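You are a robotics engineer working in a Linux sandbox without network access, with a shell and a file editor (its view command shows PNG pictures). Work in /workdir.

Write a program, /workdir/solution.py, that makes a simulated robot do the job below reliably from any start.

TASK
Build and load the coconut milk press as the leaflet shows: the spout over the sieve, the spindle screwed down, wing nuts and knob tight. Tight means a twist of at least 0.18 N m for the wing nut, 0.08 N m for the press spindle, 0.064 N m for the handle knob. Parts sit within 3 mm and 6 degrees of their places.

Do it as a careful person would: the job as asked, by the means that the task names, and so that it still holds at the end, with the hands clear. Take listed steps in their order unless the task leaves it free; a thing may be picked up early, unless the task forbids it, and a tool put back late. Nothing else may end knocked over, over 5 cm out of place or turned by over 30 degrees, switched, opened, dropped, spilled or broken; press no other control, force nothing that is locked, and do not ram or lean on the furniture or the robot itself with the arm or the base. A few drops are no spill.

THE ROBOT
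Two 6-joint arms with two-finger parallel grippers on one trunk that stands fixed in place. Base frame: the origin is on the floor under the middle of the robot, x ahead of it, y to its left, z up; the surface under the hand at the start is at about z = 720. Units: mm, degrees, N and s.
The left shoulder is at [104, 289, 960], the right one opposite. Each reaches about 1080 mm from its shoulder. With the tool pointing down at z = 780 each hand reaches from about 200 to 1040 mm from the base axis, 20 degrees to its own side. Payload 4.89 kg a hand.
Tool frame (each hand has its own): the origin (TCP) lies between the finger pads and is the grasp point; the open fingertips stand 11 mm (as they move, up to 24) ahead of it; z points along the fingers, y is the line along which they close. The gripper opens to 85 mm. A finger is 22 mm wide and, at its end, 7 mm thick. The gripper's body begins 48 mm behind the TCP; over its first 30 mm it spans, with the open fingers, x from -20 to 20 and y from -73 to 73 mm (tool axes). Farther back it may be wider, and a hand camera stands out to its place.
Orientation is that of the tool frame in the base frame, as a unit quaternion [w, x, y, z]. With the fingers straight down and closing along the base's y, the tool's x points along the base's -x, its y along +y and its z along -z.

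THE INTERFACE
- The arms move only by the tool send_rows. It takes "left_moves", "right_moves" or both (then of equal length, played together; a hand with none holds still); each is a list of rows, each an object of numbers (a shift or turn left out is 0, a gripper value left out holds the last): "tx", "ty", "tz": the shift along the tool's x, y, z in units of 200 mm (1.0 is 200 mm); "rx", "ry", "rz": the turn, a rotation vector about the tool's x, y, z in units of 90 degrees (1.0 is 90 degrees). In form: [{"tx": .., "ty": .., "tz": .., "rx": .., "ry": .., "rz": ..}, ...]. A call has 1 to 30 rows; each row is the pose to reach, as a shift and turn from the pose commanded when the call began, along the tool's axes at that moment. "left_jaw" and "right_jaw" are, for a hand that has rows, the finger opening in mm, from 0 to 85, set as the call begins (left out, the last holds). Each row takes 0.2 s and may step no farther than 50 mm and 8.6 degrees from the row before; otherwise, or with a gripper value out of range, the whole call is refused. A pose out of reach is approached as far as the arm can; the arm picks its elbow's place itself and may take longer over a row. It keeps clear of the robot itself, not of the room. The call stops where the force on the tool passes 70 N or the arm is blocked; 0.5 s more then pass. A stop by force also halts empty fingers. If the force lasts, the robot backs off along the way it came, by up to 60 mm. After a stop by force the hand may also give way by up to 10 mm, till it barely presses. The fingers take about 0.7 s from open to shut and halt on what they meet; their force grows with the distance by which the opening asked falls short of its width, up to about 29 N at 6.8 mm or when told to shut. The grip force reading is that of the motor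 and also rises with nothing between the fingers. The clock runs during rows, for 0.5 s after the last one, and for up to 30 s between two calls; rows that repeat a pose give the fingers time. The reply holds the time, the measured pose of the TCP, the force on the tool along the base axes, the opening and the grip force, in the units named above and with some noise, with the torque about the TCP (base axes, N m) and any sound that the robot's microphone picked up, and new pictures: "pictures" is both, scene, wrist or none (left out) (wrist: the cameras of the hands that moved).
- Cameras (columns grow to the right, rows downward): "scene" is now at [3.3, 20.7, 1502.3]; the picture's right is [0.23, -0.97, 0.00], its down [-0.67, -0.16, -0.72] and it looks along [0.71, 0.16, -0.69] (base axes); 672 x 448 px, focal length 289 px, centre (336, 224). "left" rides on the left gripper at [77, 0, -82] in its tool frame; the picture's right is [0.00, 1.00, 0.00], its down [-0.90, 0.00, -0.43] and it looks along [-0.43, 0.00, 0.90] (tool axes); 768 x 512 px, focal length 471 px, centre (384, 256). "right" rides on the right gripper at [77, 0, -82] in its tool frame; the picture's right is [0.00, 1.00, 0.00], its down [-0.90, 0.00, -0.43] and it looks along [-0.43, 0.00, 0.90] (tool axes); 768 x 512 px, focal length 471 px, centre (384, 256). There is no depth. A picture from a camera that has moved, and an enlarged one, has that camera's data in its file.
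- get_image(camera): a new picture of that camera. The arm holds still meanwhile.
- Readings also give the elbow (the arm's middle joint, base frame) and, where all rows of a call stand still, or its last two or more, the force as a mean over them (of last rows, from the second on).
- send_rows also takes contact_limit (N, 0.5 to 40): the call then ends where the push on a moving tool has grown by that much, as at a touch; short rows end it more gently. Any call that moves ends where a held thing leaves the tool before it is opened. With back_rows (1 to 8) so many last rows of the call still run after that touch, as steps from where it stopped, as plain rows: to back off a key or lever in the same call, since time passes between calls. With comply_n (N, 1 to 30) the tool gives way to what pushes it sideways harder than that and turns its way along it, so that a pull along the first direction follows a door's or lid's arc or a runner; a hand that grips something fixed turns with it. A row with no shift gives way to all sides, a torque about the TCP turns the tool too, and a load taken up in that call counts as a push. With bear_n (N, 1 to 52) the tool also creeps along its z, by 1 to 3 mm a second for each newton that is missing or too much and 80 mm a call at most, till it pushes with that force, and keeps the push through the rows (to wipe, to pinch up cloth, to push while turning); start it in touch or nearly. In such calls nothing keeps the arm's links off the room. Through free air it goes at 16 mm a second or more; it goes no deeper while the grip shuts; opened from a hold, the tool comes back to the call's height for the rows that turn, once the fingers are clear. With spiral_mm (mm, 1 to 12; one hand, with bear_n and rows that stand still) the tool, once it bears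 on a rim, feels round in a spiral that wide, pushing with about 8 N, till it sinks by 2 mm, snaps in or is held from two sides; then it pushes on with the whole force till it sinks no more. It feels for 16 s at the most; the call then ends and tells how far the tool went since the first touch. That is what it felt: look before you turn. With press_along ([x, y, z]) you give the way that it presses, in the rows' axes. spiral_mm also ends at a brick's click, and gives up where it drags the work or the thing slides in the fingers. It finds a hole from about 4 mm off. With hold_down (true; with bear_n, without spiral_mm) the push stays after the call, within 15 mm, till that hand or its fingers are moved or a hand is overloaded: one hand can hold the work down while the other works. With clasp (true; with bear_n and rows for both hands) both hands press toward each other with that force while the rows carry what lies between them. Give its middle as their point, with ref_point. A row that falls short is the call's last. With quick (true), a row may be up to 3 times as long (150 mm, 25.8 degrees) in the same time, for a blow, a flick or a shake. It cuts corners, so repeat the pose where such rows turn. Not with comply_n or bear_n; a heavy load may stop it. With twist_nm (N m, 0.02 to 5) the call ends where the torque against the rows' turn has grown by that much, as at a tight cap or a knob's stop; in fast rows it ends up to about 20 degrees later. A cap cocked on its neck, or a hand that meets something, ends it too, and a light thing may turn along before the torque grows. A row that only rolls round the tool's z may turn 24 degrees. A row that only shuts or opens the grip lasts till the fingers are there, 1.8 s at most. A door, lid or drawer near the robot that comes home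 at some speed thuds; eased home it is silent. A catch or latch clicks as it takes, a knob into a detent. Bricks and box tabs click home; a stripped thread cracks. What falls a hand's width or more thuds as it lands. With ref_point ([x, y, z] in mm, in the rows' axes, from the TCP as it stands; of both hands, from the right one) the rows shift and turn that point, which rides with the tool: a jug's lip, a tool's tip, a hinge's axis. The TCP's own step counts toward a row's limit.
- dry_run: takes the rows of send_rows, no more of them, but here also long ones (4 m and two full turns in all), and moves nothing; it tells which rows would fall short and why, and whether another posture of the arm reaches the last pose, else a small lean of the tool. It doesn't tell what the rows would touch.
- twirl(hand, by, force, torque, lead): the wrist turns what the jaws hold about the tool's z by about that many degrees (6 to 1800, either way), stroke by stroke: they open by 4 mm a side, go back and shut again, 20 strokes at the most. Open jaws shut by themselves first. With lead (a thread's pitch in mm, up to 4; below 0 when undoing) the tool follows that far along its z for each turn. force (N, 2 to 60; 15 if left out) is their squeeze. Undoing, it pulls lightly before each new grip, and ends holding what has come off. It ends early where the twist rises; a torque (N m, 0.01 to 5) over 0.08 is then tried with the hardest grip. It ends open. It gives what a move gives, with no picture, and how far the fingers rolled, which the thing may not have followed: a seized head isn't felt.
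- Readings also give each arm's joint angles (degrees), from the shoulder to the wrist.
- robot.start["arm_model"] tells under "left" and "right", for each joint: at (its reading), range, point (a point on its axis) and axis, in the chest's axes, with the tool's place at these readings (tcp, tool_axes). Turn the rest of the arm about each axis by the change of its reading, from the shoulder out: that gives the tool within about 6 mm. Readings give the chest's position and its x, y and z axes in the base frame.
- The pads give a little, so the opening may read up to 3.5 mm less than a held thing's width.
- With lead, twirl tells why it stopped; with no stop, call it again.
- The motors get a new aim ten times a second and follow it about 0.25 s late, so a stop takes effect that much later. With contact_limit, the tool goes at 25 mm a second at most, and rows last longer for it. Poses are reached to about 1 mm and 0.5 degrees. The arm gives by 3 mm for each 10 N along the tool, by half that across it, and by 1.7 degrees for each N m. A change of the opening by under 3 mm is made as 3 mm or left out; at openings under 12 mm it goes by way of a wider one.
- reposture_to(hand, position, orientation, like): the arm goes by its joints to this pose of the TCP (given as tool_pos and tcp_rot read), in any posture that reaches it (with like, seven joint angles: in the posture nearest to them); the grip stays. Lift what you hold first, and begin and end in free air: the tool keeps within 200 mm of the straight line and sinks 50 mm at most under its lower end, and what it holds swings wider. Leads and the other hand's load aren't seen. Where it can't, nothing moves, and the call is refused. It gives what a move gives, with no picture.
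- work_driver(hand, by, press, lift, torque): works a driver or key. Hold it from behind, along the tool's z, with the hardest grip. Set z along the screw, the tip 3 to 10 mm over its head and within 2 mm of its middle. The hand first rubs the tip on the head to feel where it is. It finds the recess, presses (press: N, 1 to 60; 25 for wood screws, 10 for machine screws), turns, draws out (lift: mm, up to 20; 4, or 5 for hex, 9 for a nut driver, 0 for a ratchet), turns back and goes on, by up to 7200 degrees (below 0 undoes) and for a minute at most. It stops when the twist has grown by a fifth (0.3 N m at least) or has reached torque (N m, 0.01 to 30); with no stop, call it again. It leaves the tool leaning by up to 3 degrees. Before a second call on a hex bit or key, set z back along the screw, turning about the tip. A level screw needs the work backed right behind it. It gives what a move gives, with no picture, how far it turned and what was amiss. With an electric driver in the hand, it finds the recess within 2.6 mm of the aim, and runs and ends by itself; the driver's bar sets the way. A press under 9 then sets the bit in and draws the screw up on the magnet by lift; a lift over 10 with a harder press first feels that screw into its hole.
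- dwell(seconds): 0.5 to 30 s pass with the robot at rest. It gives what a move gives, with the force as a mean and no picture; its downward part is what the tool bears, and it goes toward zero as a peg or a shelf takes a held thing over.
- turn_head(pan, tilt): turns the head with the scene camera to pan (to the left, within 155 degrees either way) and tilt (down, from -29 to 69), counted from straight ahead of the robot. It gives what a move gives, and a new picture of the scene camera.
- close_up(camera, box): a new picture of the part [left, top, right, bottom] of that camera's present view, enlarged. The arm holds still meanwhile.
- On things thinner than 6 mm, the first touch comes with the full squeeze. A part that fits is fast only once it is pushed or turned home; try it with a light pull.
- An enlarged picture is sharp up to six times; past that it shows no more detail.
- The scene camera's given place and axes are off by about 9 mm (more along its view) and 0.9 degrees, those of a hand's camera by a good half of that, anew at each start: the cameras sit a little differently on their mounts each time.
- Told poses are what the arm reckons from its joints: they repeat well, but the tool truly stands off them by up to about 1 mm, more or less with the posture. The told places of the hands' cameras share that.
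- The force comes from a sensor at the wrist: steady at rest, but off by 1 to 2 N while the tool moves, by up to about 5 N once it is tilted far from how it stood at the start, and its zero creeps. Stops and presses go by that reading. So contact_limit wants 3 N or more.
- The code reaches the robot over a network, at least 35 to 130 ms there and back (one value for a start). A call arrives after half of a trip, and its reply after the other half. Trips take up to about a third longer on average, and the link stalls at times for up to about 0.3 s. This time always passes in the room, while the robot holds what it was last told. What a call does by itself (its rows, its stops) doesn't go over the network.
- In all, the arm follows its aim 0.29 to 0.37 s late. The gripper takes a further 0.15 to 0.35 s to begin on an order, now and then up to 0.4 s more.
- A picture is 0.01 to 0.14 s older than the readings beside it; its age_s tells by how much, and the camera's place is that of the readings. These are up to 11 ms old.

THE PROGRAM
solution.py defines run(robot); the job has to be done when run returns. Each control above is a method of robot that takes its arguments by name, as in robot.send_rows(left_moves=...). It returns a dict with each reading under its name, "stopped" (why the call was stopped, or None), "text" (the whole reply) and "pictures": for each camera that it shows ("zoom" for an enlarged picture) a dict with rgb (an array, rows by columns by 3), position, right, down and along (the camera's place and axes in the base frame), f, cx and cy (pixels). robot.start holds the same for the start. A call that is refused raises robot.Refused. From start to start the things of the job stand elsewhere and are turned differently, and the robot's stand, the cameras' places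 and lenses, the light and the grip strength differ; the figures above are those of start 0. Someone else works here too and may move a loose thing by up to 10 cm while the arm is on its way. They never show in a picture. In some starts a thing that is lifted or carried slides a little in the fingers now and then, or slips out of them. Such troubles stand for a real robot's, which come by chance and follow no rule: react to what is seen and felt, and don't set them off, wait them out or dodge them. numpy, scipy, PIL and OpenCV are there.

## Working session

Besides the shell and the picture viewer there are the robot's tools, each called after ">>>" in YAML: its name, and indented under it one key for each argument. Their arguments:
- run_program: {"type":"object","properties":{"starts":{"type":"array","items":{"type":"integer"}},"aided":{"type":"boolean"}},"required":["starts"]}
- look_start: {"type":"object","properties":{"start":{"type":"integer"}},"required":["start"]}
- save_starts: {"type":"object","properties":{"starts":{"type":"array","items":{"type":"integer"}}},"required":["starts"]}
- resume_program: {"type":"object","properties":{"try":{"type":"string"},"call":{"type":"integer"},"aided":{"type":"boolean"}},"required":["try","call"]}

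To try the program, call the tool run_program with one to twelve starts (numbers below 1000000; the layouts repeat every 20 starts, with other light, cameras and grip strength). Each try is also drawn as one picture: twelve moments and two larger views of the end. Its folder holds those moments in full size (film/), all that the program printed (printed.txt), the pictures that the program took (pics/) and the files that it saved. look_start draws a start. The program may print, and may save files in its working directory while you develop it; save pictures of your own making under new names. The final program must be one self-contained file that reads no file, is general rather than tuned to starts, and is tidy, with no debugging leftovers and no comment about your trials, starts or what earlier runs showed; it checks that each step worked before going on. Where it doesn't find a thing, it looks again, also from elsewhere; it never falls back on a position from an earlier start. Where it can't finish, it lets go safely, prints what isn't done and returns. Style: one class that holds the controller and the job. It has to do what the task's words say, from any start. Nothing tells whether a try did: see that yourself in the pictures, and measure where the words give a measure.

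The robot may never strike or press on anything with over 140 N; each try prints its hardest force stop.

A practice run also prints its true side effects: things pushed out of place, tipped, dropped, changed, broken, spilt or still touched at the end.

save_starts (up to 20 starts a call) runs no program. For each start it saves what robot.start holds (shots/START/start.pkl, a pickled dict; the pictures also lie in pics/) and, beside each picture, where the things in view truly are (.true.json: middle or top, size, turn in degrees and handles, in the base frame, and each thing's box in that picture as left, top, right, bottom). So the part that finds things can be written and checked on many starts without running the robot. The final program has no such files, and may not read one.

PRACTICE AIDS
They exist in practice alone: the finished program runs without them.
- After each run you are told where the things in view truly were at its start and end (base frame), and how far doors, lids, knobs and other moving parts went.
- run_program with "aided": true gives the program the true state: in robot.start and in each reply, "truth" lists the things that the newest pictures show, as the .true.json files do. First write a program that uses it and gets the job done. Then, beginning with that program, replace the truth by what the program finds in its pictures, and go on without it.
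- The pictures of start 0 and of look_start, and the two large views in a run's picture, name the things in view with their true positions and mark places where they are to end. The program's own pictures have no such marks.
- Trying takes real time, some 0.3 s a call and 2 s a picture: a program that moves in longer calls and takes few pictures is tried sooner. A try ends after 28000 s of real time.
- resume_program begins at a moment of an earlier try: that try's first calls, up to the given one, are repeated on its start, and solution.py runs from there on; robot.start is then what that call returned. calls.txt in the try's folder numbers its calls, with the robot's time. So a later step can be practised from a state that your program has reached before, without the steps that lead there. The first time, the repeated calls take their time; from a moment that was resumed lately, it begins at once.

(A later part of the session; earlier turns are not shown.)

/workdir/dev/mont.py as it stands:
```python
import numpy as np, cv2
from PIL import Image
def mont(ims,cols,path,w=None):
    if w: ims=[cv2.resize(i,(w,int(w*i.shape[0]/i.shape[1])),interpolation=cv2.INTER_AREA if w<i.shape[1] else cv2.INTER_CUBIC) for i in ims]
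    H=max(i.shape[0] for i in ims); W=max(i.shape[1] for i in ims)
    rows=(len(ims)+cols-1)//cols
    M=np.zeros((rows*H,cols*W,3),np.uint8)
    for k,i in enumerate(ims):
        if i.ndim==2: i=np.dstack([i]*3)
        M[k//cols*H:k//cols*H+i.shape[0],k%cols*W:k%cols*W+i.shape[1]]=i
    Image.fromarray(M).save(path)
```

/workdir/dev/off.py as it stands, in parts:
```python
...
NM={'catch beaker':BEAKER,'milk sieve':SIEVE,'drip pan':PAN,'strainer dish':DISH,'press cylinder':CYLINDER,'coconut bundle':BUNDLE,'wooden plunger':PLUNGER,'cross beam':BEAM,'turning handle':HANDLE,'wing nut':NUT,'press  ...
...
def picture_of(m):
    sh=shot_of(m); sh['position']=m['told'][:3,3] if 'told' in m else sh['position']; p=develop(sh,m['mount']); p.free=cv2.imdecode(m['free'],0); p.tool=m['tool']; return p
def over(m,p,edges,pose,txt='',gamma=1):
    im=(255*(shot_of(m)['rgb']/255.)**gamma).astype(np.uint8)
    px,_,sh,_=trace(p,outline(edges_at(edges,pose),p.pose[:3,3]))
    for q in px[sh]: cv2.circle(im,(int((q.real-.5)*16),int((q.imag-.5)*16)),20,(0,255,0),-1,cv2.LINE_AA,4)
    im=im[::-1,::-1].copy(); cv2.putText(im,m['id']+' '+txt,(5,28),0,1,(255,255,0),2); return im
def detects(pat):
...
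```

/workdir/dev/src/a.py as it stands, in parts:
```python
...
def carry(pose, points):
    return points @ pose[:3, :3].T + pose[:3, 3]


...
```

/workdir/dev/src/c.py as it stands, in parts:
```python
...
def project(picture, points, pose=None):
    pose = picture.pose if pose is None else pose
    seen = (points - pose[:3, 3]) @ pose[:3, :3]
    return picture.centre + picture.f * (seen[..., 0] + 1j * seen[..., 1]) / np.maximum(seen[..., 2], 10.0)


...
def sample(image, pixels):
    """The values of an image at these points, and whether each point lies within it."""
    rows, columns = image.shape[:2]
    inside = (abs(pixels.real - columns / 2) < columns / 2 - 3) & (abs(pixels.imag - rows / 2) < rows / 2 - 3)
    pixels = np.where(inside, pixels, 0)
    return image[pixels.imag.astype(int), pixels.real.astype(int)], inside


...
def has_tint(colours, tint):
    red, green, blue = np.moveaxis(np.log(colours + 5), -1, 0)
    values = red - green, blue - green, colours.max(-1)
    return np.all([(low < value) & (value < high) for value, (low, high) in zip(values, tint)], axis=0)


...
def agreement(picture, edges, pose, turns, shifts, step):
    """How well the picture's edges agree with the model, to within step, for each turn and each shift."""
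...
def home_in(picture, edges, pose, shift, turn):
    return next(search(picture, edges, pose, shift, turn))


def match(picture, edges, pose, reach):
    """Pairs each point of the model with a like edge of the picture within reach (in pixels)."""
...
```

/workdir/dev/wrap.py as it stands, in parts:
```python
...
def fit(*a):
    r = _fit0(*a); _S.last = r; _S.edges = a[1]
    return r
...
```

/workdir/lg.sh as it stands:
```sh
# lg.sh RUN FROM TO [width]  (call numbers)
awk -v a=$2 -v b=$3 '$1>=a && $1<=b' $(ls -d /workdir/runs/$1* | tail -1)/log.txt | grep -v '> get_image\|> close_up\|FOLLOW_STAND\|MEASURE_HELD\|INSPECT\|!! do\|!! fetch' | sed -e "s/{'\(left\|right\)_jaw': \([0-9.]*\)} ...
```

```bash
cd /workdir; n=$(grep "did not close" runs/034_start85/log.txt | head -1 | awk '{print $1}'); bash lg.sh 034_start85 $((n-30)) $((n+14)) 150
```

```text
 262 493.1 > l 1 jaw48.0 [898.3 85.7 931.4] j7=-160 w=48.1 F[0.2 -0.6 0.3] T[0.11 0.01 -0.01] 
 263 495.5 > l 8 [898.3 85.6 931.8] j7=20 w=48.1 F[0.6 -1.3 0.9] T[0.23 0.09 0.01] 
 264 497.6 > l 1 jaw0.0 [898.3 85.6 931.8] j7=20 w=15.7 F[0.4 -0.6 1.0] T[0.20 0.07 -0.01] 
 265 503.8 > l 30 {'twist_nm': 0.1} [898.6 85.9 931.3] j7=-107 w=15.9 F[0.4 0.0 0.9] T[0.07 0.04 -0.12] STOP row 23 (left hand): the torque grew by th
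 266 505.3 > l 1 jaw48.0 [898.6 85.8 931.3] j7=-106 w=48.1 F[0.5 -0.2 0.9] T[0.05 0.08 -0.01] 
 267 506.2 > l 1 [899.7 85.8 931.4] j7=-106 w=48.1 F[0.8 0.0 0.5] T[0.02 0.11 -0.02] 
 268 508.6 > l 8 [899.3 85.4 930.5] j7=74 w=48.1 F[0.3 -1.4 0.8] T[0.22 0.04 0.00] 
 269 510.1 > l 1 jaw0.0 [898.7 85.7 930.8] j7=74 w=15.9 F[-1.7 0.3 0.8] T[0.17 0.09 0.01] 
 270 511.1 > l 1 [898.7 85.8 930.8] j7=74 w=15.9 F[0.4 -1.0 1.2] T[0.20 0.11 0.00] 
 271 512.2 > l 2 [898.8 85.8 930.8] j7=71 w=15.9 F[0.5 -0.8 1.0] T[0.16 0.03 0.09] 
 272 513.4 > l 2 [898.8 85.9 930.8] j7=69 w=15.9 F[0.8 -1.3 1.0] T[0.19 0.10 0.09] 
 273 514.5 > l 2 [898.8 85.9 930.8] j7=66 w=15.9 F[1.3 -0.9 0.7] T[0.18 0.13 0.11] 
 274 515.6 > l 2 [898.8 85.9 930.8] j7=64 w=15.9 F[1.2 -0.9 0.5] T[0.04 0.04 0.16] 
 275 516.8 > l 2 [898.8 85.8 930.8] j7=62 w=15.9 F[0.9 -1.4 1.1] T[0.22 0.04 0.18] 
 276 517.9 > l 2 [898.8 85.9 930.8] j7=59 w=15.9 F[0.4 -1.0 1.0] T[0.11 0.10 0.18] 
 277 519.1 > l 2 [898.7 85.8 930.8] j7=56 w=15.9 F[0.9 -0.9 1.7] T[0.16 0.17 0.23] 
 278 520.2 > l 2 [898.7 85.8 930.8] j7=54 w=16.5 F[0.3 -1.8 0.5] T[0.27 0.07 0.26] 
 279 521.4 > l 2 [898.8 85.8 930.8] j7=52 w=16.5 F[1.3 -0.6 0.6] T[0.07 0.07 0.21] 
 280 522.5 > l 2 [898.6 85.8 930.9] j7=49 w=16.5 F[0.1 -1.0 1.7] T[0.15 0.13 0.22] 
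 281 523.6 > l 2 [898.8 85.8 930.9] j7=47 w=16.7 F[0.2 -0.8 1.6] T[0.10 0.01 0.21] 
 282 524.8 > l 2 [898.8 85.8 930.9] j7=44 w=16.7 F[0.5 -0.8 1.2] T[0.12 0.03 0.21] 
 283 525.9 > l 2 [898.8 85.8 931.0] j7=42 w=16.7 F[0.9 -1.2 1.0] T[0.18 0.08 0.18] 
 284 527.1 > l 2 [898.7 85.8 931.0] j7=39 w=16.7 F[1.0 -1.1 0.5] T[0.17 0.03 0.15] 
 285 528.2 > l 2 [898.6 85.7 931.0] j7=36 w=17.3 F[1.3 -0.2 0.9] T[0.06 0.14 0.16] 
 286 529.3 > l 2 [898.6 85.7 931.0] j7=34 w=17.3 F[1.5 -0.7 0.8] T[0.14 0.11 0.11] 
 287 530.5 > l 2 [898.6 85.6 931.1] j7=31 w=16.7 F[0.7 -0.4 1.6] T[0.06 0.14 0.10] 
 288 531.6 > l 2 [898.6 85.7 931.1] j7=29 w=16.7 F[0.1 -0.6 0.5] T[0.07 0.00 0.08] 
 289 533.1 > l 1 jaw48.0 [898.6 85.7 931.1] j7=28 w=48.1 F[0.2 -0.4 0.6] T[0.07 0.03 -0.01] 
 290 534.1 > l 1 [898.7 85.6 932.3] j7=28 w=48.1 F[0.4 -0.9 0.6] T[0.14 0.05 0.00] 
 291 535.6 > l 1 jaw0.0 [898.5 85.9 935.8] j7=28 w=7.6 F[0.1 -0.5 6.9] T[0.15 0.11 -0.01] 
 292 537.6 > l 1 jaw48.0 [898.5 85.9 935.8] j7=28 w=48.1 F[0.4 -0.9 0.6] T[0.16 0.05 -0.01] 
 292 537.6 !! screw_down the fingers did not close on it
 292 537.6 CLEAR_HANDS
 293 540.1 > l 9 cl9 [898.5 85.6 971.5] j7=28 w=48.1 F[0.3 -0.7 0.3] T[0.11 0.03 -0.03] 
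 293 540.1 DO first wing nut
 293 540.1 CHECK right first wing nut
 293 540.1 PARK left
 294 543.9 > l 15 jaw85.0 [559.1 560.2 1079.4] j7=-31 w=85.3 F[0.2 -1.2 0.3] T[0.18 -0.01 -0.01] 
 295 548.2 > r 17 jaw85.0 [884.1 71.4 1016.7] j7=0 w=84.8 F[-2.1 -0.1 -0.9] T[0.03 -0.34 -0.02] 
 296 548.2 stand True (815.4 106.6 721.1 y164.7) sup 0.84 TRUE (816.6 108.4 720.0 y165.0)
 297 548.2 measure wing nut exp (899.8 83.6 902.1 y-164.9) got (899.8 83.8 902.1 y-158.7) sup 0.77 TRUE (901.0 85.0 901.0 y-159.0)
 297 548.2 CHECK left first wing nut
 297 548.2 PARK right
 298 554.6 > r 17 jaw85.0 [559.7 -559.2 1081.1] j7=-30 w=84.8 F[-0.2 0.6 0.0] T[-0.08 -0.03 0.01] 
 299 558.4 > l 15 jaw85.0 [902.6 88.9 1016.4] j7=0 w=85.3 F[0.8 -0.5 0.6] T[0.11 0.12 -0.02] 
 300 558.4 stand True (814.9 107.4 721.8 y164.7) sup 0.83 TRUE (816.6 108.4 720.0 y165.0)
 301 558.4 measure wing nut exp (899.3 84.6 902.8 y-158.7) got (900.1 84.5 902.8 y-159.0) sup 0.78 TRUE (901.0 85.0 901.0 y-159.0)
 301 558.4 SCREW_DOWN left first wing nut
 302 562.3 > l 6 jaw48.0 [894.3 87.3 974.9] j7=34 w=48.1 F[0.1 -0.9 0.9] T[0.16 0.01 0.01] 
 303 565.4 > l 12 cl4 [898.0 85.4 932.6] j7=34 w=48.1 F[1.0 -0.7 0.7] T[0.13 0.12 -0.01] 
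 304 566.3 > l 1 [898.0 85.4 932.7] j7=34 w=48.1 F[0.7 -0.6 0.7] T[0.12 0.09 0.00] 
 305 567.9 > l 1 jaw0.0 [898.1 85.4 935.9] j7=34 w=7.6 F[0.3 -0.1 5.6] T[0.07 0.01 -0.03] 
 306 569.8 > l 1 jaw48.0 [898.2 85.4 935.9] j7=34 w=48.1 F[0.2 -0.7 0.5] T[0.12 0.03 -0.02] 
 306 569.8 !! screw_down the fingers did not close on it
 306 569.8 CLEAR_HANDS
```

```bash
cd /workdir; for n in $(grep "!! do the fingers did not close" runs/034_start84/log.txt | awk '{print $1}'); do bash lg.sh 034_start84 $((n-9)) $n 150; echo; done; n=$(grep "did not close" runs/034_start86/log.txt | head -1 | awk '{print $1}'); bash lg.sh 034_start86 $((n-8)) $((n+5)) 170
```

```text
 182 342.9 stand True (751.4 -21.6 719.8 y10.9) sup 0.74 TRUE (751.4 -22.7 720.0 y11.0)
 183 342.9 measure cross beam exp (751.4 -21.6 884.8 y-169.1) got (751.2 -21.5 884.8 y-168.8) sup 0.79 TRUE (750.0 -22.0 885.0 y11.0)
 183 342.9 DO first wing nut
 183 342.9 FETCH first wing nut
 183 342.9 SURVEY right
 184 346.6 > r 9 jaw85.0 [754.7 -343.2 1031.0] j7=-0 w=85.0 F[0.4 0.1 -0.7] T[-0.02 0.07 0.01] 
 185 346.6 loose knob (780.6 -440.7 724.0 y-0.0) spindle (793.8 -260.3 724.0 y27.0) nut (780.5 -308.4 724.0 y-1.5) nut (719.6 -383.4 724.0 y-22.4) han
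 185 346.6 PICK_UP wing nut
 185 346.6 PICK_UP wing nut
 186 351.3 > r 8 jaw14.0 [769.3 -308.5 806.7] j7=-0 w=13.6 F[-0.2 -1.0 -1.1] T[0.09 -0.14 0.11] 
 187 351.3 measure wing nut exp (780.5 -308.4 724.0 y-1.5) got (781.6 -308.2 724.0 y-2.0) sup 0.89 TRUE (780.0 -309.0 724.0 y179.0)
 188 353.3 > r 2 [771.4 -308.0 777.2] j7=0 w=13.6 F[-1.0 -0.4 -0.9] T[0.01 -0.22 0.07] 
 189 355.5 > r 7 cl4 [771.7 -307.9 762.2] j7=0 w=13.6 F[-1.0 -1.0 -1.5] T[0.09 -0.27 0.12] 
 190 357.3 > r 1 jaw0.0 [771.7 -307.9 762.2] j7=0 w=0.0 F[-0.8 -1.1 -0.8] T[0.11 -0.20 0.13] 
 191 358.6 > r 1 jaw14.0 [771.7 -307.9 762.2] j7=0 w=14.0 F[-0.9 -0.9 -1.2] T[0.07 -0.24 0.10] 
 191 358.6 !! pick_up the fingers did not close on it
 191 358.6 CLEAR_HANDS

 302 560.3 stand True (750.4 -21.5 720.9 y11.0) sup 0.63 TRUE (751.4 -22.7 720.0 y11.0)
 303 560.3 measure wing nut exp (664.2 -38.1 901.9 y-25.1) got (664.4 -38.5 901.7 y1.2 t1.7) sup 0.80 TRUE (665.0 -39.0 901.0 y-178.0)
 303 560.3 DO second wing nut
 303 560.3 FETCH second wing nut
 303 560.3 SURVEY right
 304 566.7 > r 21 jaw85.0 [753.0 -343.1 1030.9] j7=0 w=84.7 F[0.1 0.4 -0.7] T[-0.09 0.02 -0.01] 
 305 566.7 loose knob (780.6 -440.2 724.0 y-0.0) nut (779.6 -306.3 724.0 y-7.2) spindle (793.8 -260.0 724.0 y26.1) handle (757.9 -509.9 720.0 y1.2) tr
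 305 566.7 PICK_UP wing nut
 305 566.7 PICK_UP wing nut
 306 571.4 > r 8 jaw14.0 [766.7 -305.2 806.0] j7=6 w=13.6 F[-0.7 -0.4 -0.8] T[0.00 -0.21 0.08] 
 307 571.4 measure wing nut exp (779.6 -306.3 724.0 y-7.2) got (780.9 -306.9 724.0 y-6.9) sup 0.88 TRUE (779.0 -307.0 724.0 y172.0)
 308 573.4 > r 2 [769.6 -305.2 777.4] j7=6 w=13.6 F[-0.9 -0.6 -1.3] T[0.01 -0.26 0.10] 
 309 575.6 > r 7 cl4 [768.7 -305.1 761.7] j7=5 w=13.6 F[-0.7 -1.0 -1.1] T[0.06 -0.22 0.12] 
 310 577.0 > r 1 jaw0.0 [768.7 -305.1 761.7] j7=5 w=0.0 F[-0.7 -0.7 -1.1] T[0.03 -0.23 0.09] STOP row 1 (right hand): the held thing left the tool; th
 311 578.4 > r 1 jaw14.0 [768.7 -305.1 761.7] j7=5 w=14.0 F[-0.8 -0.7 -0.9] T[0.02 -0.21 0.09] 
 311 578.4 !! pick_up the fingers did not close on it
 311 578.4 CLEAR_HANDS

 146 255.4 > r 8 jaw85.0 [661.6 -291.2 1031.6] j7=0 w=85.2 F[0.1 -0.7 -1.1] T[0.08 0.02 0.01] 
 147 255.4 loose beam (811.0 -290.0 724.0 y-89.6) spindle (700.5 -206.0 724.0 y-25.8) plunger (615.2 -216.4 724.0 y-0.0) nut (670.1 -292.4 724.0 y-89.0) handle (724.7 -38
 147 255.4 PICK_UP wooden plunger
 148 260.9 > r 7 jaw32.0 [615.8 -216.8 823.0] j7=7 w=32.4 F[0.6 -0.2 -0.3] T[0.02 0.08 0.01] 
 149 260.9 measure wooden plunger exp (615.2 -216.4 724.0 y-0.0) got (615.1 -217.6 724.9 y-0.0 t0.2) sup 0.83 TRUE (614.0 -218.0 724.0 y-89.0)
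 150 262.7 > r 2 [615.3 -218.1 794.9] j7=7 w=32.4 F[0.6 -0.3 -0.2] T[0.02 0.09 0.02] 
 151 264.9 > r 7 cl4 [615.3 -216.9 776.8] j7=7 w=32.4 F[0.2 0.3 -0.1] T[-0.03 0.01 0.02] 
 152 266.1 > r 2 cl4 [615.5 -218.1 776.8] j7=6 w=32.4 F[0.3 -0.1 0.1] T[0.01 0.04 0.02] 
 153 267.4 > r 1 jaw15.0 [615.5 -218.0 776.9] j7=6 w=15.3 F[0.6 -0.2 -0.1] T[0.02 0.07 0.01] 
 154 269.0 > r 1 jaw32.0 [615.5 -218.0 776.8] j7=6 w=32.4 F[0.5 0.0 0.1] T[0.01 0.07 0.02] 
 154 269.0 !! pick_up the fingers did not close on it
 154 269.0 CLEAR_HANDS
 155 271.5 > r 9 cl9 [615.1 -218.0 816.7] j7=6 w=32.4 F[0.3 -0.4 -0.7] T[0.05 0.05 -0.01] 
 155 271.5 DO plunger
 155 271.5 FETCH plunger
 155 271.5 SURVEY right
 156 273.7 > r 7 jaw85.0 [662.5 -290.5 1032.0] j7=0 w=84.9 F[0.4 0.0 -0.6] T[0.00 0.06 0.02] 
 157 273.7 loose beam (810.8 -290.3 724.0 y-89.6) spindle (700.4 -206.3 724.0 y27.7) nut (669.8 -292.5 724.0 y-88.8) handle (724.6 -388.8 724.0 y-12.0) knob (628.6 -383.3
 157 273.7 PICK_UP wooden plunger
 158 279.4 > r 6 jaw32.0 [597.8 -272.5 823.4] j7=2 w=32.4 F[0.2 -0.2 -0.3] T[0.04 0.02 0.01] 
 159 279.4 measure wooden plunger exp (598.0 -272.8 724.0 y-0.0) got (598.1 -273.5 724.8 y-0.0 t0.2) sup 0.84 TRUE (597.0 -274.0 724.0 y-82.0)
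```

```bash
cd /workdir; bash lg.sh 034_start88 26 100 250 | grep "loose\|measure drip\|!!"; cd dev; cat > t_d1.py <<'E'
exec(open('/workdir/dev/off.py').read())
pat,name=sys.argv[1],sys.argv[2]; part=NM[name]; ims=[]
for m in detects(pat):
    if m['name']!=name or not m['trues']: continue
    if len(sys.argv)>3 and str(m['n']) not in sys.argv[3:]: continue
    p=picture_of(m); T=m['trues'][0]
    px=project(p,carry(T,part.hull))
    if not sample(p.free,px)[1].mean()>.5: continue
    pose,sup=fit(p,part.edges,home_in(p,part.edges,T,(3,3,0),(0,0,3)),(2,2,0,0,0,3 if part.period else 0))
    col,ins=sample(p.rgb,project(p,carry(pose,part.probe))); c=np.median(col[ins],0)
    sc=agreement(p,part.rings[::1+len(part.rings)//45],pose,[(0,0,0)],np.zeros((1,3)),max(norm(part.rings[0,:2])/10,2.5))[0,0]
    print(m['id'],'n',len(m['got']),'sup %.2f'%sup,'coarse %.2f'%sc,'col',c.round(),np.log((c[[0,2]]+5)/(c[1]+5)).round(2),has_tint(c,part.tint),'mark %.2f'%match(p,part.mark,pose,1.5).support if part.mark is not None else '')
    if len(ims)<4: ims.append(over(m,p,part.edges,pose))
mont(ims,2,'/workdir/v/a.png',w=768)
E
python3 t_d1.py 034_start88 "drip pan" | head -12
```

```text
 30 61.9 loose tray (1055.2 681.7 720.0 y-90.1)
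 32 66.6 loose bundle (920.8 644.4 724.0 y-0.0) tray (1055.2 681.7 720.0 y-90.1)
 34 75.1 loose bundle (920.8 644.4 724.0 y-0.0) tray (1033.0 710.9 720.0 y-0.0)
 36 83.1 loose sieve (794.5 196.7 720.0 y-0.0) dish (886.1 185.1 720.0 y-0.0) bundle (1065.6 46.9 720.0 y-0.0) tray (1033.0 710.9 720.0 y-0.0)
 38 91.2 loose sieve (792.9 195.2 720.0 y-0.0) bundle (1088.7 -119.6 720.0 y-0.0) dish (886.1 185.1 720.0 y-0.0) tray (1033.0 710.9 720.0 y-0.0)
 40 97.5 loose sieve (796.0 196.0 720.0 y-0.0) beaker (709.0 222.1 720.0 y-0.0) dish (887.4 184.3 720.0 y-0.0) bundle (1088.7 -119.6 720.0 y-0.0) tray (1033.0 710.9 720.0 y-0.0)
 60 131.9 loose bundle (846.1 889.5 720.0 y-0.0) sieve (796.0 196.0 720.0 y-0.0) dish (887.4 184.3 720.0 y-0.0) tray (1033.0 710.9 720.0 y-0.0)
 62 138.8 loose bundle (846.1 889.5 720.0 y-0.0) sieve (796.0 196.0 720.0 y-0.0) dish (887.4 184.3 720.0 y-0.0) tray (1033.3 713.4 720.0 y0.0)
 64 147.1 loose sieve (794.3 196.8 720.0 y-0.0) dish (886.0 185.0 720.0 y-0.0) bundle (779.7 -66.8 733.6 y-0.0) tray (1033.3 713.4 720.0 y0.0)
 84 181.7 loose bundle (848.2 889.2 720.0 y-0.0) dish (886.0 185.0 720.0 y-0.0) tray (1033.3 713.4 720.0 y0.0)
 86 188.7 loose bundle (848.2 889.2 720.0 y-0.0) dish (886.0 185.0 720.0 y-0.0) tray (1033.3 713.9 720.0 y0.0)
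 88 196.9 loose dish (886.2 185.3 720.0 y-0.0) bundle (1064.3 129.7 720.0 y-0.0) tray (1033.3 713.9 720.0 y0.0)
 90 204.1 loose bundle (1092.4 -140.9 720.0 y-0.0) dish (886.2 185.3 720.0 y-0.0) tray (1033.3 713.9 720.0 y0.0)
 92 210.4 loose dish (887.6 184.1 720.0 y-0.0) bundle (1092.4 -140.9 720.0 y-0.0) tray (1033.3 713.9 720.0 y0.0)
 94 217.3 loose dish (887.6 184.1 720.0 y-0.0) bundle (1092.4 -140.9 720.0 y-0.0) tray (1033.3 713.9 720.0 y0.0)
 96 225.1 loose dish (887.6 184.1 720.0 y-0.0) bundle (1092.4 -140.9 720.0 y-0.0) tray (1033.3 713.9 720.0 y0.0)
 98 232.2 loose bundle (846.2 888.5 720.0 y-0.0) dish (887.6 184.1 720.0 y-0.0) tray (1033.3 713.9 720.0 y0.0)
 100 239.0 loose bundle (846.2 888.5 720.0 y-0.0) dish (887.6 184.1 720.0 y-0.0) tray (1033.7 714.2 720.0 y0.0)
034/88:36 n 0 sup 0.16 coarse 0.32 col [30. 38. 37.] [-0.2  -0.01] True mark 0.00
034/88:64 n 0 sup 0.17 coarse 0.32 col [33. 39. 39.] [-0.15 -0.  ] True mark 0.00
034/88:88 n 0 sup 0.15 coarse 0.32 col [28. 35. 35.] [-0.18  0.01] True mark 0.00
034/88:102 n 0 sup 0.16 coarse 0.32 col [30. 35. 36.] [-0.13  0.01] True mark 0.00
034/88:121 n 0 sup 0.16 coarse 0.32 col [32. 41. 41.] [-0.21 -0.  ] True mark 0.00
034/88:135 n 0 sup 0.15 coarse 0.32 col [31. 37. 37.] [-0.15 -0.  ] True mark 0.00
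034/88:149 n 0 sup 0.20 coarse 0.32 col [39. 47. 46.] [-0.15 -0.  ] True mark 0.00
034/88:163 n 0 sup 0.17 coarse 0.32 col [38. 46. 46.] [-0.16  0.01] True mark 0.00
```

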